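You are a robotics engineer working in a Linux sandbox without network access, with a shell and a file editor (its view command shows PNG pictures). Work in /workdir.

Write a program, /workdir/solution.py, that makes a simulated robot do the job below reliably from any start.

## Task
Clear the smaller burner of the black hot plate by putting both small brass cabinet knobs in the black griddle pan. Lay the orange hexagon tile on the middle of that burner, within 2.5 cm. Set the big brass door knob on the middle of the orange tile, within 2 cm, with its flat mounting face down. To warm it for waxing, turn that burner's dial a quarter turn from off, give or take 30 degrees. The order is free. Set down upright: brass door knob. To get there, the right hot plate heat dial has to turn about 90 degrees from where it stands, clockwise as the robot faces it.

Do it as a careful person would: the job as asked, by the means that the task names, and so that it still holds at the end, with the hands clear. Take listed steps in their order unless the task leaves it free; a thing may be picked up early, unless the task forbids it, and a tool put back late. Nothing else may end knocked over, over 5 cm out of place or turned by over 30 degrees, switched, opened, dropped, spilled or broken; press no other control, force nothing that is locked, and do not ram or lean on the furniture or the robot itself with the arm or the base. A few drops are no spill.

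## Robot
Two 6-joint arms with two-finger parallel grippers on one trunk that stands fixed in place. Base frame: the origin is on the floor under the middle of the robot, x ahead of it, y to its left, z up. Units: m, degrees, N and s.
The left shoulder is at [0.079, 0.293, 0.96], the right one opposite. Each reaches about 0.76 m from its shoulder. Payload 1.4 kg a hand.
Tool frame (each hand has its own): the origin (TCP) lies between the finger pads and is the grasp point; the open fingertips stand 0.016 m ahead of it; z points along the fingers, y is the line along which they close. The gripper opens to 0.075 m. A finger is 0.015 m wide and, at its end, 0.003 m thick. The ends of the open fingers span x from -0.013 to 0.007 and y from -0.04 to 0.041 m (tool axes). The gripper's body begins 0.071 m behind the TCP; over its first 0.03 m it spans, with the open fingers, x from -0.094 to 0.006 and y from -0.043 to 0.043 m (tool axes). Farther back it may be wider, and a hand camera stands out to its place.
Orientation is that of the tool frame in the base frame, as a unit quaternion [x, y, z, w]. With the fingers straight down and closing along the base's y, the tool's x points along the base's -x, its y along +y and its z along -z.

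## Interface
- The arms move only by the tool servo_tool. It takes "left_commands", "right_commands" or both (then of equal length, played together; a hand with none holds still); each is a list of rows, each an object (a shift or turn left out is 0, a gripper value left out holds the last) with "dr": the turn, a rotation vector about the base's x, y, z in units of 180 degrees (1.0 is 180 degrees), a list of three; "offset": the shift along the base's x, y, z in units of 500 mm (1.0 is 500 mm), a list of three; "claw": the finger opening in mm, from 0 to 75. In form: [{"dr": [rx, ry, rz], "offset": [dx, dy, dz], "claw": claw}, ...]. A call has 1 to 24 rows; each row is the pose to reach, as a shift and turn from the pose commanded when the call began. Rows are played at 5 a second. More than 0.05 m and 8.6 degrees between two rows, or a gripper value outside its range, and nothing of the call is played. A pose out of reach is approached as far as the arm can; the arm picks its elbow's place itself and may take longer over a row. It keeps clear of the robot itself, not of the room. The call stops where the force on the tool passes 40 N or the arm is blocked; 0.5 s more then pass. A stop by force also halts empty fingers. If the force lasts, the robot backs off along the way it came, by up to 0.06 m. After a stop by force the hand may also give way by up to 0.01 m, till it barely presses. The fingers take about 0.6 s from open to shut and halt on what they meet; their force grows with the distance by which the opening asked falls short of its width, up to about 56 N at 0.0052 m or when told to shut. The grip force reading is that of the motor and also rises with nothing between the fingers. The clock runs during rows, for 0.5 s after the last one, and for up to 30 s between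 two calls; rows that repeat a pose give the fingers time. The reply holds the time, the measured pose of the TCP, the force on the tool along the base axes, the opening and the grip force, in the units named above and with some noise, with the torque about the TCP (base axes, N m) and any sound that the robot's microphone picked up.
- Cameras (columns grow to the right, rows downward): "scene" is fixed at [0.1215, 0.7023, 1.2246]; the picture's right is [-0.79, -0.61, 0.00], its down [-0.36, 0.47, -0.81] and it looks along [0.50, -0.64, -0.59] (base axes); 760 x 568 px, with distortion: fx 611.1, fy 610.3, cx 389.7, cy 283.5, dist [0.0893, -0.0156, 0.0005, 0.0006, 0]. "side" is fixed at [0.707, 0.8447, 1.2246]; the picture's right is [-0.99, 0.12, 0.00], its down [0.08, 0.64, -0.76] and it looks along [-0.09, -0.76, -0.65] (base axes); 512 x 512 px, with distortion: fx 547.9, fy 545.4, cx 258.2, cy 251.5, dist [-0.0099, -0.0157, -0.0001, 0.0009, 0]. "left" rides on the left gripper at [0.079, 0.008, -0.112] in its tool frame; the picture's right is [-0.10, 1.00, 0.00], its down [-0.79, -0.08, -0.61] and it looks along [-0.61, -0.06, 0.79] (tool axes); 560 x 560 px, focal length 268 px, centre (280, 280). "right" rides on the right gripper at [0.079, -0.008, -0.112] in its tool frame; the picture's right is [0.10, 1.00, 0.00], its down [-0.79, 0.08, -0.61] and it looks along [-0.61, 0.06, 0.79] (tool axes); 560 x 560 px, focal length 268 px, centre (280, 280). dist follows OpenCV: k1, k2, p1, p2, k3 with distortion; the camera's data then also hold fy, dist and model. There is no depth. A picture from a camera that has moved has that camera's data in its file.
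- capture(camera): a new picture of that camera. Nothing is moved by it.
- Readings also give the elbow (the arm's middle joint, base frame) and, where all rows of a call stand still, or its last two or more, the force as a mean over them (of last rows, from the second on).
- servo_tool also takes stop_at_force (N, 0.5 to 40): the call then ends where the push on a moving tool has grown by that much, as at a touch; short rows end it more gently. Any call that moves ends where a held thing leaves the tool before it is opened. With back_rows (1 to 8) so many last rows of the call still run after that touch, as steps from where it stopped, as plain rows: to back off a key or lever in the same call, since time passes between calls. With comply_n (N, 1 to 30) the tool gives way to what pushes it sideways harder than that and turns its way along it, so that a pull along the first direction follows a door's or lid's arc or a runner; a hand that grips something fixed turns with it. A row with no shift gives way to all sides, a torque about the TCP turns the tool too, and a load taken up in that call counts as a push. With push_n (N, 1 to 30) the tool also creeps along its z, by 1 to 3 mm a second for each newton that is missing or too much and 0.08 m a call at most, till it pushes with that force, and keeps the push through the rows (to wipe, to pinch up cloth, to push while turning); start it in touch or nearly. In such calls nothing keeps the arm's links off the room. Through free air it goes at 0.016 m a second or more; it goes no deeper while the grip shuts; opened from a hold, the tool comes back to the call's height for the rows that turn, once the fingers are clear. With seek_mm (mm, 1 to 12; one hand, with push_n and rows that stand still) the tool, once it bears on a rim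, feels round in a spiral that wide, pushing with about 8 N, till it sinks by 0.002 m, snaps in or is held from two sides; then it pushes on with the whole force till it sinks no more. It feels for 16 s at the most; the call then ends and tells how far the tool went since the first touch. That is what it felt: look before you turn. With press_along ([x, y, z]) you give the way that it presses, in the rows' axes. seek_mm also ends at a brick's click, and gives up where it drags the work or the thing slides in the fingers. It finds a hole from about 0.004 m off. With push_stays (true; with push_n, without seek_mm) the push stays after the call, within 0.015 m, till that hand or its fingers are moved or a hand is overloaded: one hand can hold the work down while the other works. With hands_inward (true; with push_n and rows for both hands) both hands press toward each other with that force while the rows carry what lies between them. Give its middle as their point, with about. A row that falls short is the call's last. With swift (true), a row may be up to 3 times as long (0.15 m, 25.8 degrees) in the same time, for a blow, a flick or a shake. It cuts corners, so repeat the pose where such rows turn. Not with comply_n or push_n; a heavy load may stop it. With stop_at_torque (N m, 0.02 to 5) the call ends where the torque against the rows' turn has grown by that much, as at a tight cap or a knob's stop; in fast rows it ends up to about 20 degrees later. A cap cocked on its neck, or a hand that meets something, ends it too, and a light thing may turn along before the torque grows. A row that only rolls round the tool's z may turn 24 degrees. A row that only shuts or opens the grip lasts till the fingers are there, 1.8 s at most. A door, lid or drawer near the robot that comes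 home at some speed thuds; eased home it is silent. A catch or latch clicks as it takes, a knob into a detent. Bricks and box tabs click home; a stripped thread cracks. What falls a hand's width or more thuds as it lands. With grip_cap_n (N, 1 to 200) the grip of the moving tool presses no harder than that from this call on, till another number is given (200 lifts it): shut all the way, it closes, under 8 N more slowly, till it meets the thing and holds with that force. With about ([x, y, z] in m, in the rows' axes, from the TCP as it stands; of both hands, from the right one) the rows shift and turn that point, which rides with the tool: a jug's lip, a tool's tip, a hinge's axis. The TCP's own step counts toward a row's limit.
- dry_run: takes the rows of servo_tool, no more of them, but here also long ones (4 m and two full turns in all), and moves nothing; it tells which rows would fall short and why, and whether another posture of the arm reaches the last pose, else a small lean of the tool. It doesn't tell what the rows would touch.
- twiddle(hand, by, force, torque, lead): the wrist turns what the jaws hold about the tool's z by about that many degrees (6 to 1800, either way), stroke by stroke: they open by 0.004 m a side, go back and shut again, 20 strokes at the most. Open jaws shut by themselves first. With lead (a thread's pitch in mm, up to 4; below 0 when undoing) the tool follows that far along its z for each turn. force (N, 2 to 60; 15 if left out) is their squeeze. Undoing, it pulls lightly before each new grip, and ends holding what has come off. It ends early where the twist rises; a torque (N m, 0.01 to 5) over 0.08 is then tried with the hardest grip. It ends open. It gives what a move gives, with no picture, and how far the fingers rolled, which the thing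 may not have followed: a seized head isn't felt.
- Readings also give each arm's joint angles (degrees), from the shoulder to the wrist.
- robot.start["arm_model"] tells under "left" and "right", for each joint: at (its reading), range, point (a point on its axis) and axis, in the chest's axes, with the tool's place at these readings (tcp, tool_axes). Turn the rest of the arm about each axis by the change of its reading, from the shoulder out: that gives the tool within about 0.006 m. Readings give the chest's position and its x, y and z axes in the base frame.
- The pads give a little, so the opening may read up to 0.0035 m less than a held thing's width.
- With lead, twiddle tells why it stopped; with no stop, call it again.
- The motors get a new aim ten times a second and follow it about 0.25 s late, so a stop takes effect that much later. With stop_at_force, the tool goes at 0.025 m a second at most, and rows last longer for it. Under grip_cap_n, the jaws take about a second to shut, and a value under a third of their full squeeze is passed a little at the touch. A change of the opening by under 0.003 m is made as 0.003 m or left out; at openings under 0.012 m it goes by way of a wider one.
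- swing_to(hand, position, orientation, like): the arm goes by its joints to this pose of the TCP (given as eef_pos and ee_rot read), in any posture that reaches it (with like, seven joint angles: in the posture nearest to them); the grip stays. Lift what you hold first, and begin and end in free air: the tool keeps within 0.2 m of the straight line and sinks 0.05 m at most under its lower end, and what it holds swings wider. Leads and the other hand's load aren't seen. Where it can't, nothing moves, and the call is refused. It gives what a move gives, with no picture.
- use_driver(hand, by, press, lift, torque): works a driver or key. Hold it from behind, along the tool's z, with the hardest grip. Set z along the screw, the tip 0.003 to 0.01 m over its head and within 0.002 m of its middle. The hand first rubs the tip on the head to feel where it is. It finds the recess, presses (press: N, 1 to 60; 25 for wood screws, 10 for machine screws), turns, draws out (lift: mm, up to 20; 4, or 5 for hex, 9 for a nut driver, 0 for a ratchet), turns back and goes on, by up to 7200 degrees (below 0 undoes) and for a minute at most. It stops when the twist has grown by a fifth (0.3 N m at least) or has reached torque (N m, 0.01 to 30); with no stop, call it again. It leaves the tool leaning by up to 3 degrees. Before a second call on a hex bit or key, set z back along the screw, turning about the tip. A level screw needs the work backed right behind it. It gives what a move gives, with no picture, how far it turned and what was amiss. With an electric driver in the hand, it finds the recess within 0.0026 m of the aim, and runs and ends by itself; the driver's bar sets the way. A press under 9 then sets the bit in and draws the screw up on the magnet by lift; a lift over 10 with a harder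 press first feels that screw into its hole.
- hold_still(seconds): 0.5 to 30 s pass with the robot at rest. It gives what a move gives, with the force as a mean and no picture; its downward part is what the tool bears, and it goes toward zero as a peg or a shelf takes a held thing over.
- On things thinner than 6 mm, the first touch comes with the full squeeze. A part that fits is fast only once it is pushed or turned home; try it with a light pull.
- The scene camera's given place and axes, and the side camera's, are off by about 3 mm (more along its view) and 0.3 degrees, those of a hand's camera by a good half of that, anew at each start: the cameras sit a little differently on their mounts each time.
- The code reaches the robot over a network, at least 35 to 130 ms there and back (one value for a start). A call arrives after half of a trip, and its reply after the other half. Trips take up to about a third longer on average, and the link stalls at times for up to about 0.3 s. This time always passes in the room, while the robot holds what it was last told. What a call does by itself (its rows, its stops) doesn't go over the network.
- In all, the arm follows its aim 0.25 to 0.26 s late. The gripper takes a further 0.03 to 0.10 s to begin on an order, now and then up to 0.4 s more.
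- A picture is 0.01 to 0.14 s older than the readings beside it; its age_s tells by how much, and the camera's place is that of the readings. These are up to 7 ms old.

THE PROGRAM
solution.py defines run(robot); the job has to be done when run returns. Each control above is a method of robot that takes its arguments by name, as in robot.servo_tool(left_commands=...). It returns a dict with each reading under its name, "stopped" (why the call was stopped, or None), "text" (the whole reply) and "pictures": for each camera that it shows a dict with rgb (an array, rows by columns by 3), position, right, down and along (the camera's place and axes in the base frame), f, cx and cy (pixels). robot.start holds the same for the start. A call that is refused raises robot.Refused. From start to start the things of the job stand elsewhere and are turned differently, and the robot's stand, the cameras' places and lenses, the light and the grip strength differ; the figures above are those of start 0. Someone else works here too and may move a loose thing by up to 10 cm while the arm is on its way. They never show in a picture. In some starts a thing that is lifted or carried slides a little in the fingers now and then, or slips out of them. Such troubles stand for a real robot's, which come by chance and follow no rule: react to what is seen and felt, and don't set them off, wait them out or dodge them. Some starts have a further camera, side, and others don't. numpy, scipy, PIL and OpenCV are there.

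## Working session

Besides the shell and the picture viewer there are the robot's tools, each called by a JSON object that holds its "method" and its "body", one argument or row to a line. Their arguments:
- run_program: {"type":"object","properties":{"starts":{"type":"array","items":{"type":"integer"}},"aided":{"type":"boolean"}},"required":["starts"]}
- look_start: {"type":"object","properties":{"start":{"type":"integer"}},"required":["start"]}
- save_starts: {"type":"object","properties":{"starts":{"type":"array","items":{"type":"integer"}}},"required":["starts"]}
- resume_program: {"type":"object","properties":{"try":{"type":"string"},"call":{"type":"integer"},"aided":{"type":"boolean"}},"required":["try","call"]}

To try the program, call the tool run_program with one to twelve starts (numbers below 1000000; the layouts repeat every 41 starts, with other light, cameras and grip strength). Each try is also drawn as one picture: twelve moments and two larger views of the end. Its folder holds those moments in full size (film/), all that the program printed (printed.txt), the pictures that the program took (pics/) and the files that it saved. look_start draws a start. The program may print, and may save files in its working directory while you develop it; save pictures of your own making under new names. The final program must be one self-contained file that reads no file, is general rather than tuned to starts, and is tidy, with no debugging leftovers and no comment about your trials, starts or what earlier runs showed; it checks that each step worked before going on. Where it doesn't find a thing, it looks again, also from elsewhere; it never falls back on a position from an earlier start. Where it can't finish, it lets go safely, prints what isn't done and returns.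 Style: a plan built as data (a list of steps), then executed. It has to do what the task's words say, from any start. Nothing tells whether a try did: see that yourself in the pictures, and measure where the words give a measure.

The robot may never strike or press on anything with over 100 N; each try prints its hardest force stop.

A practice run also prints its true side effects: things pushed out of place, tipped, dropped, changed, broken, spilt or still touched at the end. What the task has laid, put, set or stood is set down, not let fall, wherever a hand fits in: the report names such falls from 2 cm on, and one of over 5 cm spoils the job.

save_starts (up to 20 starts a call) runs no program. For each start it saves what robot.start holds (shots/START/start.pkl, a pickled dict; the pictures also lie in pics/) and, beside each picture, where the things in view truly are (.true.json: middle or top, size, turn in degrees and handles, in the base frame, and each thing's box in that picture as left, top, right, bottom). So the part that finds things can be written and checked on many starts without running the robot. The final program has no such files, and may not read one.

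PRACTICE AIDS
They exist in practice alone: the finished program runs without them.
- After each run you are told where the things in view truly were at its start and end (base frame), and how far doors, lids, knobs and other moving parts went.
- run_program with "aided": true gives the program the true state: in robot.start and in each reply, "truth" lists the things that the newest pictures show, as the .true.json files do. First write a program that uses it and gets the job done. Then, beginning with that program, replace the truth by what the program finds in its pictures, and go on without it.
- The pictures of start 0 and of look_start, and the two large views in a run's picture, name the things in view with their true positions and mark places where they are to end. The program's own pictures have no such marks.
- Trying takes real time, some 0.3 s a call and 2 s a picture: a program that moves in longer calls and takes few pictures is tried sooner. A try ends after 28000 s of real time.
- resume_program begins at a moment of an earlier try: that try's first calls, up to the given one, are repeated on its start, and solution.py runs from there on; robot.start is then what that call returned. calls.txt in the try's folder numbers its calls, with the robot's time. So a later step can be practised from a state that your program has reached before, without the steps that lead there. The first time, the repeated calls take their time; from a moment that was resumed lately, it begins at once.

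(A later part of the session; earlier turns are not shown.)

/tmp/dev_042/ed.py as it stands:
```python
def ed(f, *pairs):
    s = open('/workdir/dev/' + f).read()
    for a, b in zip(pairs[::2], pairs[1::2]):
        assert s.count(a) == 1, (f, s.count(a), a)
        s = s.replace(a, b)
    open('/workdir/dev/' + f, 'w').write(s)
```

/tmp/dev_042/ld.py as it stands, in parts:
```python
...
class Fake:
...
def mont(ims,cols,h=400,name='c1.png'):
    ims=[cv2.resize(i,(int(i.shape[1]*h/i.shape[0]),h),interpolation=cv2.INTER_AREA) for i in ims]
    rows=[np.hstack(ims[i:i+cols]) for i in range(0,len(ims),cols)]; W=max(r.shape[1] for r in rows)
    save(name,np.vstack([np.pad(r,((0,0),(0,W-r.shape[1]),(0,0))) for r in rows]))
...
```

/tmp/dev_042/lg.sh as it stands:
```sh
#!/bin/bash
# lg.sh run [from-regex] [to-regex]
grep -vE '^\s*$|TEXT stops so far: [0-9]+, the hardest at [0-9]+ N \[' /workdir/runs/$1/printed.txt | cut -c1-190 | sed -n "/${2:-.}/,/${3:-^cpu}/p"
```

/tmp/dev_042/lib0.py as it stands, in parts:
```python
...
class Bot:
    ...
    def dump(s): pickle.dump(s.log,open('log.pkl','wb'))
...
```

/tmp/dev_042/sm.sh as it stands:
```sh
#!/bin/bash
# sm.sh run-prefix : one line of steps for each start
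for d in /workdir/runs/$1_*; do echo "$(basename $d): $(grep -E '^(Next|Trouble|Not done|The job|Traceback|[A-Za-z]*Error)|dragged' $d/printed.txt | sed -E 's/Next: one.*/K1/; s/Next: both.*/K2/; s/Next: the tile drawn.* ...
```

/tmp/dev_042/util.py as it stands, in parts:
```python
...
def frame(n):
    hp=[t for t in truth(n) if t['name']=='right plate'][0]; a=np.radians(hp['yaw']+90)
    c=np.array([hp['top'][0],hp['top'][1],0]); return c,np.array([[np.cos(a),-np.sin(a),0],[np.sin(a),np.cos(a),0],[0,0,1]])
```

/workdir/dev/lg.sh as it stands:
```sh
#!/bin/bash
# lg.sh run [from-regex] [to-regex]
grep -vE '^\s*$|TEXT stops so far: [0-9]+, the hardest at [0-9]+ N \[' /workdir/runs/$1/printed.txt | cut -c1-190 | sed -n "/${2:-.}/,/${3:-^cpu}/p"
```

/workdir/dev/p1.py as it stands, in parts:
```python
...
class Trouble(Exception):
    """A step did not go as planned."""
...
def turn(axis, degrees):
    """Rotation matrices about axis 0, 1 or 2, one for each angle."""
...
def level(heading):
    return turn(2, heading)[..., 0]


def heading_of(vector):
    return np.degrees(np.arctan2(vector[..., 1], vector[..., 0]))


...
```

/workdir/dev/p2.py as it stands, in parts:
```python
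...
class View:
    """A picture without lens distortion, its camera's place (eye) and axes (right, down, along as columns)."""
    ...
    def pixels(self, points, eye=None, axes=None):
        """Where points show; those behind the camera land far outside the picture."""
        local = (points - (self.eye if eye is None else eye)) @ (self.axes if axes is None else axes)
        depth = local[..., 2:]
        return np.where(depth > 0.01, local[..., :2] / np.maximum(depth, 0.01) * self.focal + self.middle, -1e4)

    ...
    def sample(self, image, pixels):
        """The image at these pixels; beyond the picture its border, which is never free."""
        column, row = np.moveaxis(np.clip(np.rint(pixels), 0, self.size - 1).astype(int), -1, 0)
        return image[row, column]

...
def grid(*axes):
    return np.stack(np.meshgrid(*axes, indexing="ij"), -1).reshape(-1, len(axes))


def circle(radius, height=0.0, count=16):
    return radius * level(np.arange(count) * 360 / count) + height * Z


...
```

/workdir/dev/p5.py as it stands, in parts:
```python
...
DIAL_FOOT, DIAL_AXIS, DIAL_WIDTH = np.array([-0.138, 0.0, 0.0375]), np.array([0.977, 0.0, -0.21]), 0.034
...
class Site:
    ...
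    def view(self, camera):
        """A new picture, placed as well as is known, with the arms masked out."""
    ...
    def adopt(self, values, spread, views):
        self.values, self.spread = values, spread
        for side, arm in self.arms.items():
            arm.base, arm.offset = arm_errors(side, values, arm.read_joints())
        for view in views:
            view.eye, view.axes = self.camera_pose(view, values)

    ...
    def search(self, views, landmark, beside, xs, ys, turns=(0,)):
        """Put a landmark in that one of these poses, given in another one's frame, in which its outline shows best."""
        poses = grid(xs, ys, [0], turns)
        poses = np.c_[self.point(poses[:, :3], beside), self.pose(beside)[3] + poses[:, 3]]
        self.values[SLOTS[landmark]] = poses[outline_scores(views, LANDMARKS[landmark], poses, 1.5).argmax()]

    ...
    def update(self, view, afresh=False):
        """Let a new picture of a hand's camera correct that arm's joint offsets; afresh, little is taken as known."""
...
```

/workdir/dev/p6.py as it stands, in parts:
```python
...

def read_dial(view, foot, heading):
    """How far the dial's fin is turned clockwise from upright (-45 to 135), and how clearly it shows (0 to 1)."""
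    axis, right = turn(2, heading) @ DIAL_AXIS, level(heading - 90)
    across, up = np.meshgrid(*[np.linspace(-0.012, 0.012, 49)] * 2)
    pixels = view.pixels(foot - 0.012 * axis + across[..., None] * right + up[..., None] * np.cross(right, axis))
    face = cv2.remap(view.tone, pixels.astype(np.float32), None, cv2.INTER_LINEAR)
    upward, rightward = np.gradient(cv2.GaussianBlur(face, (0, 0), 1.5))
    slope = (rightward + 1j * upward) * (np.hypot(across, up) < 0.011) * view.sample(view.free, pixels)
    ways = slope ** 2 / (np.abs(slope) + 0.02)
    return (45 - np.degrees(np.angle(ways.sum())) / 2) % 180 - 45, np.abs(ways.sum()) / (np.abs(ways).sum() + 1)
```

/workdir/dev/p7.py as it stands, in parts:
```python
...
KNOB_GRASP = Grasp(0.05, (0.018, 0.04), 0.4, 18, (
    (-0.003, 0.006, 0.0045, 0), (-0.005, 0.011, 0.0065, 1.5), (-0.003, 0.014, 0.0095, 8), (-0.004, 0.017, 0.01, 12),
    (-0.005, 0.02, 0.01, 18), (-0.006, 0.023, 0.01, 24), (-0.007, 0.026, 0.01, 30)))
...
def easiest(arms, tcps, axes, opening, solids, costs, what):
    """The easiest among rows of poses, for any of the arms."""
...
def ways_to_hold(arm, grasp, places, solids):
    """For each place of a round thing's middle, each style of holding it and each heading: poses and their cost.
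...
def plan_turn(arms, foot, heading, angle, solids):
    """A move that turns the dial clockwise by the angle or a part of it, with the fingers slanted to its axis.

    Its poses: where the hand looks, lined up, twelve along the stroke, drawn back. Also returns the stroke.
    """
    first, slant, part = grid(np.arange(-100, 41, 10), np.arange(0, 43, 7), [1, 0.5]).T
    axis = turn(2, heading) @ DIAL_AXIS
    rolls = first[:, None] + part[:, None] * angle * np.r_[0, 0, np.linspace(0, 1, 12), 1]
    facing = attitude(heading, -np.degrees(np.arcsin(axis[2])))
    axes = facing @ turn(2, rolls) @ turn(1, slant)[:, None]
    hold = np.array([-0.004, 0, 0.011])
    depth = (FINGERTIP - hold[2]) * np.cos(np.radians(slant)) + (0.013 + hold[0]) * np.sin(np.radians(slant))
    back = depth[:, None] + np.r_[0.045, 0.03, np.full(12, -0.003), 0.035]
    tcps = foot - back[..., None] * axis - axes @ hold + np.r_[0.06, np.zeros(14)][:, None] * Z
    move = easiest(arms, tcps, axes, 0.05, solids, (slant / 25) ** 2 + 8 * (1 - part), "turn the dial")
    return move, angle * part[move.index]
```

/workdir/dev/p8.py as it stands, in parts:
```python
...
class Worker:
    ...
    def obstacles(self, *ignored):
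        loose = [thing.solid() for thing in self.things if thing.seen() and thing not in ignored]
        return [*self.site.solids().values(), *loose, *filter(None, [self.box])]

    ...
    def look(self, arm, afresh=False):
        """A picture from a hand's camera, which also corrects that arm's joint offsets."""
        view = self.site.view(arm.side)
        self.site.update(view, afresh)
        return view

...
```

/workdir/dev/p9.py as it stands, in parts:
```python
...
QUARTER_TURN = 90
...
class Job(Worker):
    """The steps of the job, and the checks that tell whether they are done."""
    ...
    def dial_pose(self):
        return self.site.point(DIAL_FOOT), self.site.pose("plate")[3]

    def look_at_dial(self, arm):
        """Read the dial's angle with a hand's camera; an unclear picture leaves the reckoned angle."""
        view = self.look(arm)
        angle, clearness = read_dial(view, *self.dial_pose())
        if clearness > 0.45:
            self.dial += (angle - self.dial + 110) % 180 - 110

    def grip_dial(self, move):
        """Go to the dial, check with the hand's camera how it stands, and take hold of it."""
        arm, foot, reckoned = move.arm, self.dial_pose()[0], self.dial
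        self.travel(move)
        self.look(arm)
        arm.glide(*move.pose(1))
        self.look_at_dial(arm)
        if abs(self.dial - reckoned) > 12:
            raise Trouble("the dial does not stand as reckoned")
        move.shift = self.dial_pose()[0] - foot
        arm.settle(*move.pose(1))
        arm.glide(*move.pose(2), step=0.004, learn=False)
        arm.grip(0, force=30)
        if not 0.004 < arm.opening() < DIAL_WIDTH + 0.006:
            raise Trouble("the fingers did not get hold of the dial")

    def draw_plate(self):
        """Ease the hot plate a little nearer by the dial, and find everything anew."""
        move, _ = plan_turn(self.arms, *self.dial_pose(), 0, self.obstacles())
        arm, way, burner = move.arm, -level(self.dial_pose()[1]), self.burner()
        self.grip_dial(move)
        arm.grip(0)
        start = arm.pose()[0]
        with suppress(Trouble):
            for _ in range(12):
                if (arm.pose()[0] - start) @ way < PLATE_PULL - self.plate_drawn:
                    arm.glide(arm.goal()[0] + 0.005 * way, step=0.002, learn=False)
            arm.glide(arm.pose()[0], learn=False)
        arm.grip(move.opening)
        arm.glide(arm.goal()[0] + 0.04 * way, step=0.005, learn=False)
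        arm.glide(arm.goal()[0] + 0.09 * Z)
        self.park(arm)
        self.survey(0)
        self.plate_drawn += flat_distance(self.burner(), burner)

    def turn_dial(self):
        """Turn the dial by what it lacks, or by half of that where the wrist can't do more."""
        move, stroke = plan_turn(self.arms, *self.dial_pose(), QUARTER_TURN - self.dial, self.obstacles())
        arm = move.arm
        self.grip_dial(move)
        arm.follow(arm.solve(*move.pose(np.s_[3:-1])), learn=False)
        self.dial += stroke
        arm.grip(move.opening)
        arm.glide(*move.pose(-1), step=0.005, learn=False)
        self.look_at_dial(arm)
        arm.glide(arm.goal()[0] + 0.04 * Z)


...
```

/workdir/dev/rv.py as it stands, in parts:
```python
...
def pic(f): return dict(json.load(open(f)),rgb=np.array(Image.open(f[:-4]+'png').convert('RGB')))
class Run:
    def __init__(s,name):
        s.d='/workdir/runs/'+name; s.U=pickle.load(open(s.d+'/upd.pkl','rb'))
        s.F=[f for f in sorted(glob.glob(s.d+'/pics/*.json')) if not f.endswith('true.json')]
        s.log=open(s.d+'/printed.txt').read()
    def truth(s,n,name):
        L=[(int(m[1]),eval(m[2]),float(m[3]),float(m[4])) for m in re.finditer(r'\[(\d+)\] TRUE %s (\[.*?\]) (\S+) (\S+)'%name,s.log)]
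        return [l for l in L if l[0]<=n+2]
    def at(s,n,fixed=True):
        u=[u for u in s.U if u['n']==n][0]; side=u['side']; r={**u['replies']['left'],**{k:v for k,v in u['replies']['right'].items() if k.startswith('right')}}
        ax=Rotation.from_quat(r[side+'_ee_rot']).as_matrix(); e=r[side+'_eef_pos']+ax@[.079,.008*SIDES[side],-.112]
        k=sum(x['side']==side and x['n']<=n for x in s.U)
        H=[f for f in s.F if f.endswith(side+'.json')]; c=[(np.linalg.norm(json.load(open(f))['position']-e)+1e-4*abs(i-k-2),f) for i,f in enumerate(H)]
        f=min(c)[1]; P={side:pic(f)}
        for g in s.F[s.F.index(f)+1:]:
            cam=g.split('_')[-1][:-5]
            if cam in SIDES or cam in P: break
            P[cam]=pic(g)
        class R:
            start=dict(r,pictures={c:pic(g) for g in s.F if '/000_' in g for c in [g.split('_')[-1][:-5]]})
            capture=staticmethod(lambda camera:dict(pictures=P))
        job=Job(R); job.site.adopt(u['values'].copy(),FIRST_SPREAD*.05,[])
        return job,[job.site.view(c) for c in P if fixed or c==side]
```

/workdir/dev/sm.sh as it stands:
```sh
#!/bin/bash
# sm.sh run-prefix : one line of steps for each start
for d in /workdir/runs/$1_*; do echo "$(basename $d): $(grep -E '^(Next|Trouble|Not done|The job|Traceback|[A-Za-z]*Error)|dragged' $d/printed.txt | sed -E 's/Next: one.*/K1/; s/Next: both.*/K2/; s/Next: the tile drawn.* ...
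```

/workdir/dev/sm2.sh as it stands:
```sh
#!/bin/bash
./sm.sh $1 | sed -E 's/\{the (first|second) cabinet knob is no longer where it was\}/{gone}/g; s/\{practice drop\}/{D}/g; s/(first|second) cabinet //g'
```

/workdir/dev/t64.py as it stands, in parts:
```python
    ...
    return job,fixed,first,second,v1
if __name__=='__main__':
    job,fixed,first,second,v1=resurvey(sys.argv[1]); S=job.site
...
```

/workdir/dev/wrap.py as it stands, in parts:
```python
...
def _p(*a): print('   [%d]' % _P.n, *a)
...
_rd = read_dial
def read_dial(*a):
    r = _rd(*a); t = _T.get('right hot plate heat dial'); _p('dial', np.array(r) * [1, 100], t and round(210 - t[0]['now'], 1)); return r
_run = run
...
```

```bash
cd /workdir/dev; ./sm2.sh 063; for s in 255 259 262 253; do echo == $s; ./lg.sh 063_start$s 'Next: the dial' | grep -vE 'TRUE'; done; echo; grep -H '\] dial' ../runs/05[4-9]*/printed.txt ../runs/06*/printed.txt | python -c "
import sys,re
import numpy as np
E=[]
for l in sys.stdin:
    m=re.search(r'runs/(\w+)/printed.txt:\s+\[(\d+)\] dial \[\s*(\S+)\s+(\S+)\s*\] (\S+)',l)
    if m and m[5]!='None':
        a,c,t=map(float,m.groups()[2:]); E.append((a-t,c))
        if abs(a-t)>9 or c<45: print(m[1],m[2],a,c,t)
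print(len(E))"
```

```text
063_start253: K1 K2 draw lay door dial DONE 
063_start255: K1 K2 draw lay door dial dial dial dial DONE 
063_start259: K1 K2 draw lay door dial DONE 
063_start262: K1 K2 draw lay door dial DONE 
== 255
Next: the dial a quarter turn from off
   [122] travel right c0.1 h-10 p90 i12 err [ 0.7 -0.1 -1.2]
   [124] travel left c5.3 h19 p34 i135 err [-4.2  4.1 -3.8]
   [127] dial [-3.6 82.4] 0.0
   [129] settle [ 0.7 -0.6  1. ] sag [ 0.  -0.1 -0.1 -0.1 -0.2  0.1]
   [131] grip [0.] 0.0319 err [-0.5 -0.8 -0.5] F [-1.3, -0.2, -0.2]
   [133] grip [50.] 0.0499 err [ 0. -2.  1.] F [-0.5, -0.3, 0.6]
   [135] dial [38.1 47.7] 45.9
   [139] observe le sc si tile e[ 0.5 -0.6  0.5] door e[ 0.  -0.6 -0. ] firs e[-0.4  0.4 -0. ] seco e[-0.3  1.2 -0. ] box [ 0.4 -1.2] 3
Next: the dial a quarter turn from off
   [140] travel left c1.8 h22 p32 i134 err [ 1.4 -0.5  0.8]
   [143] dial [49.2 67.9] 45.9
   [143] settle [-0.8  0.2  0. ] sag [ 0.1 -0.1 -0.1  0.1  0.1  0.1]
   [145] grip [0.] 0.0319 err [-1.  -0.5 -1.6] F [-0.9, -0.8, 0.1]
      [146] TEXT heard: click [52.1, 100.8, 0.0, 85.1, -30.8, 145.9, 9.6] [0.3789, 0.1082, 0.4848]
   [147] grip [50.] 0.0499 err [-1.2 -0.7 -0.2] F [-1.5, 0.6, 2.8]
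   [149] dial [112.1  53.2] 98.6
   [153] observe le sc si tile e[ 0.1 -0.6  0.5] door e[-0.4  0.9 -0. ] firs e[-0.4  0.4 -0. ] seco e[-0.3  1.2 -0. ] box [ 0.3 -1.2] 3
Next: the dial a quarter turn from off
   [154] travel left c1.3 h-7 p39 i162 err [0.9 0.3 0.5]
   [157] dial [104.9  76.8] 98.6
   [157] settle [-1.2 -0.   0.7] sag [ 0.  -0.2 -0.   0.1  0.  -0.1]
   [159] grip [0.] 0.0325 err [ 0.  -0.3  0.1] F [-0.1, 0.7, 0.5]
      [161] TEXT heard: click [37.2, 99.3, 0.0, 107.1, -73.2, 113.8, 35.1] [0.3833, 0.11, 0.483]
   [161] grip [50.] 0.0496 err [-0.  -0.1 -0.3] F [0.1, -0.2, -1.4]
   [163] dial [74.5 76.1] 69.4
   [167] observe le sc si tile e[ 0.6 -0.5  0.5] door e[-0.4  1.  -0. ] firs e[-0.3  0.5 -0. ] seco e[-0.3  1.2 -0. ] box [ 0.3 -1.1] 3
Next: the dial a quarter turn from off
   [168] travel left c1.3 h3 p40 i134 err [-0.  -0.1  0.3]
   [171] dial [75.2 75.3] 69.4
   [173] settle [-0.2 -0.7  0.3] sag [ 0.1 -0.3  0.   0.2  0.   0.1]
   [175] grip [0.] 0.0332 err [ 0.1 -1.3  0.7] F [-0.7, 0.7, 0.3]
   [177] grip [50.] 0.0502 err [ 1.  -1.1  1.3] F [-0.1, -0.9, 0.6]
   [179] dial [93.1 77.6] 85.3
   [183] observe le sc si tile e[ 0.1 -0.5  0.5] door e[-0.4  1.  -0. ] firs e[-0.3  0.5 -0. ] seco e[-0.7  1.3 -0. ] box [ 0.3 -1.1] 3
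   [185] travel left c0.1 h10 p90 i12 err [-1.1  0.4  1.5]
   [187] observe sc si tile e[ 0.1 -1.   0.5] door e[-0.4  1.5 -0. ] firs e[-0.3  1.  -0. ] seco e[-0.7  1.3 -0. ] box [ 0.3 -1.1] 3
The job is done.
cpu 109
== 259
Next: the dial a quarter turn from off
   [123] travel right c0.1 h-10 p90 i12 err [0.  0.4 2. ]
   [125] travel left c2.8 h35 p41 i82 err [-2.3  0.3 -3.4]
   [128] dial [-1.1 73.8] 0.0
   [128] settle [ 1.3  0.7 -0.4] sag [-0.1  0.   0.   0.   0.1  0.1]
   [130] grip [0.] 0.0316 err [-0.4 -1.9  0.6] F [0.4, -0.7, -0.5]
      [131] TEXT heard: click [46.8, 110.5, 0.0, 39.7, 22.5, 135.6, 20.6] [0.43, 0.064, 0.4796]
   [132] grip [50.] 0.0505 err [-0.3 -2.9  1.1] F [0.5, -1.9, -1.1]
   [134] dial [93.1 62.8] 92.0
   [138] observe le sc si tile e[-0.   0.   0.5] door e[ 1.5 -2.  -0. ] firs e[ 0.1  0.7 -0. ] seco e[-0.   1.3 -0. ] box [ 2.1 -1.8] 3
   [140] travel left c0.4 h10 p90 i13 err [0.  0.5 2.1]
   [142] observe sc si tile e[-0.   0.   0.5] door e[ 1.5 -2.  -0. ] firs e[ 0.6 -0.8 -0. ] seco e[ 1.  -0.7 -0. ] box [ 2.1 -1.8] 3
The job is done.
cpu 89
== 262
Next: the dial a quarter turn from off
   [129] travel right c2.1 h31 p32 i94 err [-3.8 -0.9 -0.8]
   [132] dial [ 1.3 69.7] 0.0
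   [134] settle [-0.5 -0.7 -0.7] sag [-0.2  0.  -0.4  0.2  0.1 -0.1]
   [136] grip [0.] 0.032 err [-0.5 -2.2  0.7] F [-1.0, -2.3, 0.1]
      [137] TEXT heard: click [29.5, 108.6, 0.0, 88.1, -76.1, 87.5, 63.0] [0.4313, -0.0367, 0.4857]
   [138] grip [50.] 0.0495 err [-3.3 -2.4 -3.1] F [-0.1, -0.4, -0.1]
   [140] dial [86.6 69.7] 87.6
   [144] observe ri sc si tile e[-0.2 -0.1  0.5] door e[-0.2  0.9 -0. ] firs e[-1.1  0.6 -0. ] seco e[-0.3  0.7 -0. ] box [-0.9 -0.6] 1
   [146] travel right c1.0 h20 p90 i4 err [0.8 2.4 3. ]
   [148] observe sc si tile e[-0.7 -0.1  0.5] door e[-0.2  0.4 -0. ] firs e[-1.1  1.1 -0. ] seco e[-0.8  0.7 -0. ] box [-0.9 -0.6] 1
The job is done.
cpu 85
== 253
Next: the dial a quarter turn from off
   [119] travel right c0.1 h-10 p90 i12 err [1.4 0.5 0.4]
   [121] travel left c2.2 h17 p36 i64 err [-0.7 -0.  -2.1]
   [124] dial [-2.9 69.1] 0.0
   [128] settle [ 0.8 -1.1  1.3] sag [-0.1 -0.2  0.1 -0.   0.1  0.1]
   [130] grip [0.] 0.0324 err [-0.2 -1.7  0.9] F [0.2, -1.1, -0.7]
      [131] TEXT heard: click [49.1, 114.6, 0.0, 33.8, 1.1, 140.3, 10.3] [0.4779, 0.0048, 0.4905]
   [132] grip [50.] 0.05 err [-4.3  3.1 -2.5] F [1.7, -2.5, -3.0]
   [134] dial [104.3  46.7] 88.2
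   [136] update 0.21 False [ 0.5  0.   0.4 -0.2  2.1 -4. ]
   [138] observe le sc si tile e[ 1.  -0.4  0.5] door e[-0.  -0.9 -0. ] firs e[ 1.2  0.7 -0. ] seco e[ 1.8  0.  -0. ] box [ 0.6 -0.8] 1
   [140] travel left c0.1 h10 p90 i12 err [0.1 1.3 0.4]
   [142] observe sc si tile e[ 1.  -0.4  0.5] door e[-0.5  0.6 -0. ] firs e[ 0.7  1.7 -0. ] seco e[ 0.3  2.  -0. ] box [ 0.6 -0.8] 1
The job is done.
cpu 80

054_start200 147 53.8 57.7 44.5
055_start214 166 112.9 53.6 96.9
058_start230 170 118.7 37.0 89.4
063_start253 134 104.3 46.7 88.2
063_start255 149 112.1 53.2 98.6
110
```

```bash
cd /workdir/dev; cat > t20.py <<'E'
exec(open('rv.py').read())
cases=[('063_start255',135),('063_start255',149),('063_start255',179),('063_start253',134),('058_start230',170),('055_start214',166),('054_start200',147),('063_start262',132)]
ims=[]
for name,n in cases:
    job,(v,)=Run(name).at(n,False)
    foot,heading=job.dial_pose()
    axis, right = turn(2, heading) @ DIAL_AXIS, level(heading - 90)
    across, up = np.meshgrid(np.linspace(-0.03, 0.03, 300),np.linspace(0.03,-0.03,300))
    px = v.pixels(foot - 0.012 * axis + across[..., None] * right + up[..., None] * np.cross(right, axis))
    im=cv2.remap((255*(v.rgb/255.)**.6).astype(np.uint8),px.astype(np.float32),None,cv2.INTER_CUBIC)
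    cv2.circle(im,(150,150),55,(0,255,0),1)
    s=(foot-v.eye); s/=np.linalg.norm(s)
    print(name,n,read_dial(v,foot,heading),'sight',np.degrees(np.arcsin([s@right,s@np.cross(right,axis)])))
    ims.append(im)
mont(ims,4,300)
E
sed -i 's/^class Run:/_cm = View.colour_maps\ndef _cm2(self, rgb): self.rgb = rgb; return _cm(rgb)\nView.colour_maps = _cm2\nclass Run:/' rv.py; OMP_NUM_THREADS=1 python t20.py; ls -t *.png | head -2; cat util.py | head -30
```

```text
063_start255 135 (np.float32(35.12419), np.float32(0.4044444)) sight [4.1 2.5]
063_start255 149 (np.float32(122.1837), np.float32(0.49598378)) sight [4.4 1.9]
063_start255 179 (np.float32(93.06796), np.float32(0.7809855)) sight [2.5 4. ]
063_start253 134 (np.float32(104.294586), np.float32(0.4668439)) sight [4.1 4.2]
058_start230 170 (np.float32(115.80295), np.float32(0.30197597)) sight [5.3 0.8]
055_start214 166 (np.float32(116.7906), np.float32(0.5111774)) sight [4.4 1.5]
054_start200 147 (np.float32(53.416473), np.float32(0.5789365)) sight [-5.5 14. ]
063_start262 132 (np.float32(1.981205), np.float32(0.70682544)) sight [-0.7 -3.5]
c1.png
m1.png
import pickle, json, glob, os
import numpy as np, cv2
def start(n): return pickle.load(open(f'/workdir/shots/{n}/start.pkl','rb'))
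def truth(n):
    out=[]
    for f in sorted(glob.glob(f'/workdir/shots/{n}/pics/*.true.json')):
        for t in json.load(open(f))['things']:
            c=t.get('centre',t.get('top'))
            if not any(o['name']==t['name'] and o.get('centre',o.get('top'))==c for o in out): out.append(t)
    return out
def save(name,rgb): cv2.imwrite(name,np.ascontiguousarray(rgb[...,::-1]))
def project(p,X):
    X=np.asarray(X,float); d=X-np.asarray(p['position']); 
    z=d@np.asarray(p['along']); x=d@np.asarray(p['right'])/z; y=d@np.asarray(p['down'])/z
    if 'dist' in p:
        k1,k2,p1,p2,k3=p['dist']; r2=x*x+y*y; g=1+k1*r2+k2*r2*r2+k3*r2**3
        x,y=x*g+2*p1*x*y+p2*(r2+2*x*x),y*g+p1*(r2+2*y*y)+2*p2*x*y
    return np.stack([p['f']*x+p['cx'],p.get('fy',p['f'])*y+p['cy']],-1)
def frame(n):
    hp=[t for t in truth(n) if t['name']=='right plate'][0]; a=np.radians(hp['yaw']+90)
    c=np.array([hp['top'][0],hp['top'][1],0]); return c,np.array([[np.cos(a),-np.sin(a),0],[np.sin(a),np.cos(a),0],[0,0,1]])
```

View /workdir/dev/c1.png

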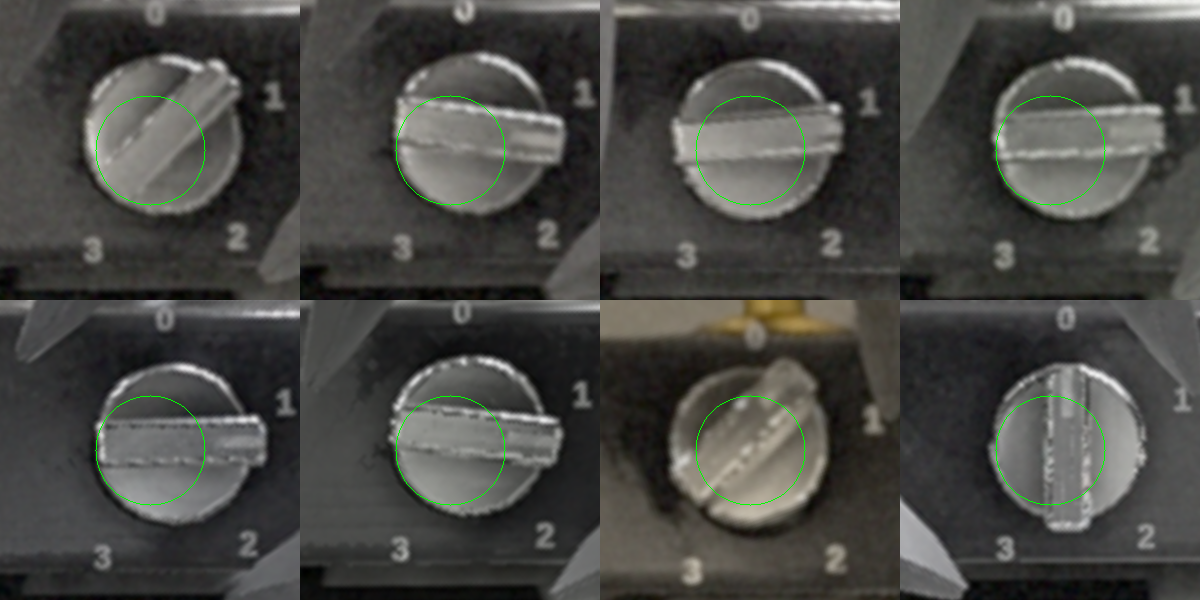

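```bash
cd /workdir/dev; cat > t21.py <<'E'
exec(open('rv.py').read())
out=[]
for d in sorted(glob.glob('/workdir/runs/0[56]*')):
    name=os.path.basename(d)
    if name<'050' or not os.path.exists(d+'/upd.pkl'): continue
    log=open(d+'/printed.txt').read()
    L=[(int(m[1]),float(m[2]),float(m[3]),float(m[4])) for m in re.finditer(r'\[(\d+)\] dial \[\s*(\S+)\s+(\S+)\s*\] (-?[\d.]+)',log)]
    if not L: continue
    try: R=Run(name)
    except Exception as e: print(name,e); continue
    for n,a,c,t in L:
        try: job,(v,)=R.at(n,False)
        except Exception as e: print(name,n,repr(e)[:80]); continue
        v.colours=v.plain=v.blue=None
        out.append((name,n,a,c,t,v.__dict__,job.dial_pose()))
pickle.dump(out,open('dials.pkl','wb')); print(len(out))
E
OMP_NUM_THREADS=1 timeout 550 python t21.py | tail; ls -la dials.pkl
```

```text
132
-rw-r--r-- 1 agent agent 703828285 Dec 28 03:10 dials.pkl
```

```bash
cd /workdir/dev; cat > t22.py <<'E'
exec(open('rv.py').read())
D=pickle.load(open('dials.pkl','rb'))
for d in D:
    for k in list(d[5]):
        if k not in ('focal','middle','size','free','eye','axes','tone'): del d[5][k]
pickle.dump(D,open('dials.pkl','wb'))
E
python t22.py; cat > t22.py <<'E'
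exec(open('rv.py').read())
D=pickle.load(open('dials.pkl','rb'))
def read2(view, foot, heading, R=0.016, r=0.0125, blur=1.5, eps=0.02, dbg=None):
    axis, right = turn(2, heading) @ DIAL_AXIS, level(heading - 90)
    across, up = np.meshgrid(*[np.linspace(-0.03, 0.03, 121)] * 2)
    pixels = view.pixels(foot - 0.012 * axis + across[..., None] * right + up[..., None] * np.cross(right, axis))
    face = cv2.remap(view.tone, pixels.astype(np.float32), None, cv2.INTER_LINEAR)
    upward, rightward = np.gradient(cv2.GaussianBlur(face, (0, 0), blur))
    slope = (rightward + 1j * upward) * view.sample(view.free, pixels)
    way = slope / (np.abs(slope) + eps)
    place = (across + 1j * up)
    middles, ring = place[40:81, 40:81].ravel(), np.exp(2j * np.pi * np.arange(48) / 48)
    spots = (middles[:, None] + R * ring + 0.03 + 0.03j) / 0.0005
    rims = -(way[np.rint(spots.imag).astype(int), np.rint(spots.real).astype(int)] / ring).real.mean(1)
    middle = middles[rims.argmax()]
    ways = (way * slope)[np.abs(place - middle) < r]
    if dbg is not None:
        im=np.uint8(np.clip(face**2*1.5,0,255))[...,None].repeat(3,2); im=cv2.resize(im,None,fx=2,fy=2); c=(int((middle.real+.03)*4000),int((middle.imag+.03)*4000))
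        cv2.circle(im,c,int(r*4000),(0,255,0),1); dbg.append(im[::-1].copy())
    return (45 - np.degrees(np.angle(ways.sum())) / 2) % 180 - 45, np.abs(ways.sum()) / (np.abs(ways).sum() + 1), rims.max(), middle
V=[]
for d in D:
    v=View.__new__(View); v.__dict__.update(d[5]); V.append(v)
if __name__=='__main__':
  for kw in [dict(),dict(R=.0165),dict(R=.0155),dict(r=.011),dict(r=.0135),dict(blur=1.0),dict(blur=2.2),dict(eps=.1)]:
    r=[read2(v,*d[6],**kw) for v,d in zip(V,D)]
    e=np.array([(x[0]-d[4]+90)%180-90 for x,d in zip(r,D)]); c=np.array([x[1] for x in r]); s=np.array([x[2] for x in r]); m=np.array([x[3] for x in r])
    print(kw,'err',e.mean().round(1),e.std().round(1),np.sort(abs(e))[-5:],'clear',np.sort(c)[:4]*100,'rim',np.sort(s)[:4]*100,(s.mean()*100).round(),'mid',(m.mean()*1e3).round(1),(m.real.std()*1e3).round(1),(m.imag.std()*1e3).round(1))
  e=np.array([(read_dial(v,*d[6])[0]-d[4]+90)%180-90 for v,d in zip(V,D)]); print('old',e.mean(),e.std(),np.sort(abs(e))[-8:])
E
OMP_NUM_THREADS=1 python t22.py
```

```text
{} err -0.0 3.4 [ 8.1  8.6  8.8 11.4 13.6] clear [27.1 37.7 38.5 39.9] rim [81.6 82.2 82.7 82.8] 90.0 mid (0.4+1.7j) 1.8 1.2
{'R': 0.0165} err -0.2 3.5 [ 8.3  8.5  8.6  8.8 16.9] clear [17.8 37.7 40.2 40.6] rim [75.4 77.7 78.  80.7] 91.0 mid (0.4+1.6j) 1.9 1.1
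{'R': 0.0155} err -0.1 3.5 [ 8.5  8.6  9.1  9.9 13.6] clear [27.1 38.7 39.9 40. ] rim [56.4 74.2 76.1 78.2] 88.0 mid (0.4+1.8j) 1.8 1.1
{'r': 0.011} err 0.1 3.0 [7.4 7.6 7.7 8.8 9.8] clear [34.8 38.5 43.  45.2] rim [81.6 82.2 82.7 82.8] 90.0 mid (0.4+1.7j) 1.8 1.2
{'r': 0.0135} err 0.5 4.2 [10.8 11.7 12.6 13.  14.4] clear [15.  30.8 31.5 31.9] rim [81.6 82.2 82.7 82.8] 90.0 mid (0.4+1.7j) 1.8 1.2
{'blur': 1.0} err -0.3 2.9 [ 7.2  7.2  7.3  7.4 10.5] clear [29.3 39.3 40.6 41.8] rim [77.3 79.6 81.1 81.9] 89.0 mid (0.4+1.6j) 1.8 1.1
{'blur': 2.2} err 0.1 4.3 [11.1 11.7 11.8 13.6 21.8] clear [16.9 30.  30.3 32. ] rim [81.3 82.6 82.6 82.8] 92.0 mid (0.5+1.8j) 1.8 1.1
{'eps': 0.1} err -0.4 3.1 [ 7.7  7.9  8.   8.4 14.3] clear [24.6 38.2 42.1 42.7] rim [73.3 74.5 74.6 75.9] 83.0 mid (0.4+1.6j) 1.8 1.1
old 1.614156 6.081105 [ 9.6 10.8 11.4 16.1 19.9 23.6 26.4 40.5]
```

```bash
cd /workdir/dev; cat > t23.py <<'E'
__name__='x'; exec(open('t22.py').read())
def read3(view, foot, heading, w=0.007, l=0.011, ri=0.015, ro=0.0175, k=1., soft=None, span=0.01):
    axis, right = turn(2, heading) @ DIAL_AXIS, level(heading - 90)
    def tones(places):
        points = foot - 0.012*axis + places.real[..., None]*right + places.imag[..., None]*np.cross(right, axis)
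        return cv2.remap(view.tone, view.pixels(points).astype(np.float32), None, cv2.INTER_LINEAR)
    middles = grid(*[np.linspace(-span, span, 41)] * 2) @ [[1], [1j]]
    rim = np.exp(2j*np.pi*np.arange(48)/48)
    rims=np.tanh(k*(tones(middles + ri*rim) - tones(middles + ro*rim))).mean(1)
    middle = middles[rims.argmax()]
    angles = np.arange(-45, 135)
    patch = grid(np.linspace(-w, w, 29), np.linspace(-l, l, 23)) @ [1, 1j]
    d = np.diff(tones(middle + np.exp(-1j*np.radians(angles))[:, None] * patch).reshape(180, 29, 23),axis=1)
    if soft: d=np.tanh(d/soft)
    scores = np.square(d.mean(2)).sum(1)
    return angles[scores.argmax()], 1 - np.median(scores)/scores.max(), rims.max(), middle[0]
for kw in [dict(),dict(soft=.3),dict(soft=.1),dict(l=.013),dict(l=.013,soft=.2),dict(w=.006,l=.012),dict(ri=.0145,ro=.018),dict(k=3),dict(span=.015)]:
    r=[read3(v,*d[6],**kw) for v,d in zip(V,D)]
    e=np.array([(x[0]-d[4]+90)%180-90 for x,d in zip(r,D)]); c=np.array([x[1] for x in r]); s=np.array([x[2] for x in r]); m=np.array([x[3] for x in r])
    print(kw,'err',e.mean().round(1),e.std().round(1),np.sort(abs(e))[-5:],'clear',np.sort(c)[:4]*100,'rim',np.sort(s)[:4]*100,(s.mean()*100).round(),'mid',(m.mean()*1e3).round(1),(m.real.std()*1e3).round(1),(m.imag.std()*1e3).round(1))
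# false places
for sh in ([0,.04,0],[0,-.04,0],[0,0,.035],[0,0,-.04],[0,.02,0]):
    r=[read3(v,d[6][0]+sh,d[6][1],l=.013,soft=.2) for v,d in zip(V,D)]; s=np.array([x[2] for x in r]); print(sh,np.sort(s)[[-20,-5,-2,-1]]*100)
E
OMP_NUM_THREADS=1 python t23.py
```

```text
{} err -0.1 1.0 [3.  3.2 3.2 4.  4. ] clear [80.  84.4 87.2 87.4] rim [83.9 84.4 85.6 85.6] 95.0 mid (0.5+1.6j) 1.8 1.1
{'soft': 0.3} err 0.1 1.1 [3.2 3.2 4.  4.  4. ] clear [68.7 74.2 74.4 74.7] rim [83.9 84.4 85.6 85.6] 95.0 mid (0.5+1.6j) 1.8 1.1
{'soft': 0.1} err -0.0 1.0 [2.7 3.  3.  3.  4.2] clear [58.3 64.5 65.2 65.5] rim [83.9 84.4 85.6 85.6] 95.0 mid (0.5+1.6j) 1.8 1.1
{'l': 0.013} err 0.1 1.3 [3.2 4.  4.  6.  6. ] clear [79.3 80.4 88.9 88.9] rim [83.9 84.4 85.6 85.6] 95.0 mid (0.5+1.6j) 1.8 1.1
{'l': 0.013, 'soft': 0.2} err 0.3 1.4 [4. 4. 4. 4. 9.] clear [63.  63.1 70.2 70.2] rim [83.9 84.4 85.6 85.6] 95.0 mid (0.5+1.6j) 1.8 1.1
{'w': 0.006, 'l': 0.012} err 0.1 1.2 [3. 4. 4. 5. 5.] clear [82.  84.9 85.5 86. ] rim [83.9 84.4 85.6 85.6] 95.0 mid (0.5+1.6j) 1.8 1.1
{'ri': 0.0145, 'ro': 0.018} err -0.0 1.2 [3.2 3.2 4.  4.  5. ] clear [83.5 83.6 84.3 84.7] rim [85.  87.1 87.2 87.4] 97.0 mid (0.6+1.8j) 1.9 1.1
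{'k': 3} err -0.1 1.1 [3.2 3.2 4.  4.  5. ] clear [80.  84.7 84.7 84.8] rim [85.4 85.5 86.3 87.4] 97.0 mid (0.5+1.6j) 1.9 1.2
{'span': 0.015} err -0.1 1.0 [3.  3.  3.2 3.2 4. ] clear [81.  84.4 87.3 87.3] rim [83.1 83.9 83.9 84.7] 95.0 mid (0.4+1.6j) 1.8 1.1
[0, 0.04, 0] [37.8 42.6 45.2 45.5]
[0, -0.04, 0] [35.9 43.3 44.  45.9]
[0, 0, 0.035] [38.4 43.1 46.7 52.1]
[0, 0, -0.04] [39.6 45.8 51.8 59.5]
[0, 0.02, 0] [36.3 40.9 42.2 48.5]
```

```bash
cd /workdir/dev; cat > e.py <<'E'
from ed import ed
s=open('p6.py').read()
s=s[:s.index('def read_dial')]+'''def read_dial(view, foot, heading):
    """Where the dial's bright disc shows near this foot, and how far its fin is turned clockwise from upright."""
    axis, right = turn(2, heading) @ DIAL_AXIS, level(heading - 90)

    def point(place):
        """The point for a place on the dial's face, given as a complex number: to the right and up."""
        return foot + place.real[..., None] * right + place.imag[..., None] * np.cross(right, axis)

    def tones(places):
        return cv2.remap(view.tone, view.pixels(point(places) - 0.012 * axis).astype(np.float32), None, cv2.INTER_LINEAR)

    middles, rim = grid(*[np.linspace(-0.012, 0.012, 49)] * 2) @ [[1], [1j]], np.exp(2j * np.pi * np.arange(48) / 48)
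    contrast = np.tanh(tones(middles + 0.015 * rim) - tones(middles + 0.0175 * rim)).mean(1)
    if contrast.max() < 0.68:
        raise Trouble("the dial is not where it was")
    middle, angles = middles[contrast.argmax(), 0], np.arange(-45, 135)
    patch = grid(np.linspace(-0.007, 0.007, 29), np.linspace(-0.011, 0.011, 23)) @ [1, 1j]
    profiles = tones(middle + np.outer(np.exp(-1j * np.radians(angles)), patch)).reshape(len(angles), 29, 23).mean(2)
    return point(middle), angles[np.square(np.diff(profiles)).sum(1).argmax()]
'''
open('p6.py','w').write(s)
ed('p9.py','''    def look_at_dial(self, arm):
        """Read the dial's angle with a hand's camera; an unclear picture leaves the reckoned angle."""
        view = self.look(arm)
        angle, clearness = read_dial(view, *self.dial_pose())
        if clearness > 0.45:
            self.dial += (angle - self.dial + 110) % 180 - 110
''','''    def look_at_dial(self, arm):
        """Read the dial's angle with a hand's camera. Returns where its foot shows."""
        foot, self.dial = read_dial(self.look(arm), *self.dial_pose())
        return foot
''','''        arm, foot, reckoned = move.arm, self.dial_pose()[0], self.dial
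''','''        arm, foot, angle = move.arm, self.dial_pose()[0], self.dial
''','''        self.look_at_dial(arm)
        if abs(self.dial - reckoned) > 12:
            raise Trouble("the dial does not stand as reckoned")
        move.shift = self.dial_pose()[0] - foot
''','''        move.shift = self.look_at_dial(arm) - foot
        if abs(self.dial - angle) > 12:
            raise Trouble("the dial does not stand as it did")
''','''        move, stroke = plan_turn(self.arms, *self.dial_pose(), QUARTER_TURN''','''        move = plan_turn(self.arms, *self.dial_pose(), QUARTER_TURN''',
'''        self.dial += stroke
''','',
'''        move, _ = plan_turn(''','''        move = plan_turn(''')
ed('p7.py','''twelve along the stroke, drawn back. Also returns the stroke.''','''twelve along the stroke, drawn back.''',
'''    move = easiest(arms, tcps, axes, 0.05, solids, (slant / 25) ** 2 + 8 * (1 - part), "turn the dial")
    return move, angle * part[move.index]''','''    return easiest(arms, tcps, axes, 0.05, solids, (slant / 25) ** 2 + 8 * (1 - part), "turn the dial")''')
ed('wrap.py','''_p('dial', np.array(r) * [1, 100], t and''','''_p('dial', r[1], (r[0] - a[1]) * 1e3, t and''')
E
python e.py; cat > t24.py <<'E'
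import glob,re,os,numpy as np
np.set_printoptions(precision=0,suppress=True,linewidth=200)
out=[]
for d in sorted(glob.glob('/workdir/runs/0[3-6]*')):
    L=open(d+'/printed.txt').read().splitlines()
    hp=None;pend=False
    for l in L:
        m=re.search(r'TRUE hot plate (\[.*?\]) (\S+)',l)
        if m: hp=(np.array(eval(m[1])),float(m[2]))
        if l.startswith('Next'): step=l; pend=False
        if l.startswith('Trouble') and ('left the tool' in l or 'practice' in l or 'slipped' in l) and 'cabinet' in step: pend='D' if 'practice' in l else 'R'
        m=re.search(r'TRUE cabinet knob (\[.*?\]) (\S+) (\S+)',l)
        if m and pend and hp:
            a=np.radians(hp[1]+90); R=np.array([[np.cos(a),-np.sin(a),0],[np.sin(a),np.cos(a),0],[0,0,1]])
            p=(np.array(eval(m[1]))-[*hp[0][:2],.44])@R+[-.005,.125,0]
            out.append((pend,os.path.basename(d),p*1e3,m[3],hp[0][:2]*1e3)); pend=False
for o in sorted(out,key=lambda o:o[2][1]):
    p=o[2]; 
    if np.hypot(p[0],p[1])>66 and np.hypot(p[0]+20,p[1]-240)>95: print(*o,'rim gap',round(np.hypot(p[0]+20,p[1]-240)-125))
print(len(out),sum(o[0]=='R' for o in out))
E
python t24.py
```

```text
R 058_start228 [-89.  18.  77.] 0 [635.  40.] rim gap 107
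D 057_start213 [-70.  65.  77.] 180 [585. -10.] rim gap 57
D 057_start227 [53. 76. 79.] 90 [585.  90.] rim gap 55
R 047_start26 [-59.  79.  79.] 90 [585. 190.] rim gap 41
D 057_start227 [21. 88. 77.] 0 [585.  90.] rim gap 32
D 057_start206 [13. 88. 77.] 0 [420. 336.] rim gap 30
R 058_start234 [-24.  90.  77.] 0 [585.  90.] rim gap 25
R 058_start233 [-27.  90.  77.] 0 [ 548. -350.] rim gap 25
D 057_start223 [-67.  92.  79.] 90 [635.  90.] rim gap 30
R 057_start227 [24. 92. 77.] 0 [585.  90.] rim gap 29
R 055_start215 [10. 94. 77.] 180 [585. 140.] rim gap 24
R 057_start223 [-34.  94.  79.] 90 [635.  90.] rim gap 22
D 056_start215 [ 5. 97. 77.] 0 [585. 140.] rim gap 20
D 057_start223 [-60.  97.  79.] 90 [635.  90.] rim gap 23
D 056_start217 [-28.  97.  77.] 0 [585. 290.] rim gap 18
D 056_start200 [-45.  97.  77.] 0 [ 619. -350.] rim gap 20
D 056_start217 [14. 98. 77.] 0 [585. 290.] rim gap 21
D 057_start227 [ 23. 100.  79.] 90 [585.  90.] rim gap 21
D 056_start215 [-49. 101.  79.] 90 [585. 140.] rim gap 17
D 057_start223 [-53. 101.  79.] 90 [635.  90.] rim gap 18
D 057_start224 [-45. 102.  79.] 90 [635. 140.] rim gap 15
D 057_start213 [-46. 102.  77.] 0 [585. -10.] rim gap 15
D 057_start224 [  0. 103.  79.] 90 [635. 140.] rim gap 13
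D 057_start213 [ 23. 103.  79.] 90 [585. -10.] rim gap 19
D 057_start226 [-48. 103.  79.] 90 [635.  90.] rim gap 15
D 056_start206 [ 18. 104.  77.] 0 [420. 336.] rim gap 16
R 056_start217 [-45. 104.  77.] 0 [585. 290.] rim gap 13
D 056_start215 [ 33. 106.  79.] 90 [585. 140.] rim gap 19
D 057_start206 [ 44. 111.  79.] 90 [420. 336.] rim gap 19
R 035_start105 [-190.  114.   12.] 0 [635.  40.] rim gap 87
R 060_start233 [ 33. 118.  79.] 90 [ 548. -350.] rim gap 8
D 056_start213 [-33. 119. 105.] 0 [585. -10.] rim gap -3
D 056_start206 [ 22. 152.  94.] 90 [420. 336.] rim gap -27
D 057_start224 [-72. 156.  94.] 90 [635. 140.] rim gap -26
D 057_start224 [-66. 156.  94.] 90 [635. 140.] rim gap -29
D 056_start215 [-79. 163.  94.] 90 [585. 140.] rim gap -28
56 18
```

```bash
cd /workdir/dev; ls ../shots | tr '\n' ' '; cat > t25.py <<'E'
exec(open('ld.py').read())
lay={}
for n in sorted(map(int,os.listdir('/workdir/shots'))):
    try: c,R=frame(n)
    except Exception: continue
    lay.setdefault((round(c[0],2),round(c[1],2),round(heading_of(R[:,0]))),[]).append(n%41)
def synth(key):
    job=Job(Fake(0)); s=job.site
    s.values[:4]=[key[0],key[1],.44,key[2]]; s.values[4:6]=s.point([-.02,.24,0])[:2]; s.values[6:9]=[*s.point([-.3,-.36,0])[:2],key[2]]
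    s.adopt(s.values,s.spread,[]); return job
def cost(job,p,pull,push,grasp=KNOB_GRASP):
    s=job.site; v=s.values.copy(); way=level(v[3])
    s.values[:2]-=pull*way[:2]; s.values[4:6]+=(push*level(v[3]+65)-pull*way)[:2]
    c=min(ways_to_hold(a,grasp,s.point(p)[None],job.obstacles())[2].min() for a in job.arms); s.values=v; return c
if __name__=='__main__':
  P=np.array([(-45,102,79),(-24,90,77),(0,103,79),(10,94,77),(24,92,77),(33,118,79),(53,76,79)])/1e3
  for key,ns in sorted(lay.items()):
    job=synth(key)
    print(key,sorted(set(ns)),' | '.join(' '.join('%2d'%min(cost(job,p,*r),99) for r in ((0,0),(0,.025),(.032,0),(.032,.025))) for p in P),flush=True)
E
OMP_NUM_THREADS=1 timeout 570 python t25.py
```

```text
0 1 10 11 12 13 14 15 16 17 18 19 2 20 21 22 23 24 25 26 27 28 29 3 30 31 32 33 34 35 36 37 38 39 4 40 41 42 43 44 45 46 47 48 49 5 50 51 52 53 54 55 56 57 58 59 6 7 8 9 (np.float64(0.46), np.float64(-0.44), -45) [28]  0  0  0  0 |  0  0  0  0 |  0  0  0  0 |  0  0  0  0 |  0  0  0  0 |  5  0  5  0 |  0  0  0  0
(np.float64(0.51), np.float64(0.25), 45) [1]  0  0  0  0 |  0  0  0  0 |  0  0  0  0 |  0  0  0  0 |  0  0  0  0 |  0  0  4  0 |  0  0  0  0
(np.float64(0.53), np.float64(-0.44), -45) [36]  0  0  0  0 |  0  0  0  0 |  0  0  0  0 |  0  0  0  0 |  0  0  0  0 |  6  0  5  0 |  0  0  0  0
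(np.float64(0.54), np.float64(-0.08), 0) [34]  0  0  0  0 |  0  0  0  0 |  1  0  0  0 |  0  0  0  0 |  0  0  0  0 |  5  0  5  0 |  0  0  0  0
(np.float64(0.54), np.float64(0.12), 0) [9]  5  0  5  0 |  0  0  0  0 |  1  0  1  0 |  0  0  0  0 |  0  0  0  0 |  1  0  1  0 |  0  0  0  0
(np.float64(0.59), np.float64(-0.14), 0) [8]  0  0  0  0 |  0  0  0  0 |  5  0  5  0 |  1  0  0  0 |  1  0  0  0 | 24  5 10  1 |  0  0  0  0
(np.float64(0.59), np.float64(-0.04), 0) [2, 4, 16, 22, 29, 30, 33, 37, 40]  0  0  0  0 |  1  0  0  0 |  7  0  1  0 |  2  0  0  0 |  1  1  0  0 | 18  2  6  0 |  4  4  0  0
(np.float64(0.59), np.float64(0.02), 0) [10, 15]  4  0  1  0 |  0  0  0  0 |  5  0  1  0 |  0  0  0  0 |  0  0  0  0 |  7  1  4  0 |  1  1  0  0
(np.float64(0.59), np.float64(0.06), 0) [13, 14, 26, 38]  5  0  5  0 |  0  0  0  0 |  6  0  1  0 |  1  0  0  0 |  0  0  0  0 | 15  0  5  0 |  0  0  0  0
(np.float64(0.59), np.float64(0.16), 0) [12, 24, 39]  1  0  1  0 |  1  0  1  0 |  5  0  5  0 |  0  0  0  0 |  0  0  0  0 | 13  1  5  0 |  0  0  0  0
(np.float64(0.64), np.float64(-0.08), 0) [6, 23, 31]  1  0  0  0 |  4  0  1  0 | 16  5  8  0 | 16  6  7  1 | 41 16  5  4 | 25 34 19 10 | 99 99 16 16
(np.float64(0.64), np.float64(-0.04), 0) [18, 21, 35]  5  0  1  0 |  6  0  4  0 | 27  1 10  0 | 26  4  4  0 | 28  6  4  4 | 23 30 19  4 | 80 80 10  7
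(np.float64(0.64), np.float64(0.02), 0) [0, 5, 7, 11, 17, 19, 27, 32]  6  0  5  0 |  5  0  1  0 | 29  0 15  0 | 21  1  4  0 | 10  4  1  1 | 21 14 16  1 | 16 11  4  4
(np.float64(0.64), np.float64(0.12), 0) [3, 25]  5  0  2  0 |  5  0  1  0 | 15  0  7  0 |  6  0  1  0 |  4  1  0  0 | 19  9 15  2 |  4  4  0  0
(np.float64(0.69), np.float64(0.06), 0) [20]  7  0  6  0 |  7  0  7  0 | 27  2 25  0 | 27  5 25  4 | 37 16 13  4 | 29 41 20 24 | 99 99 16 16
```

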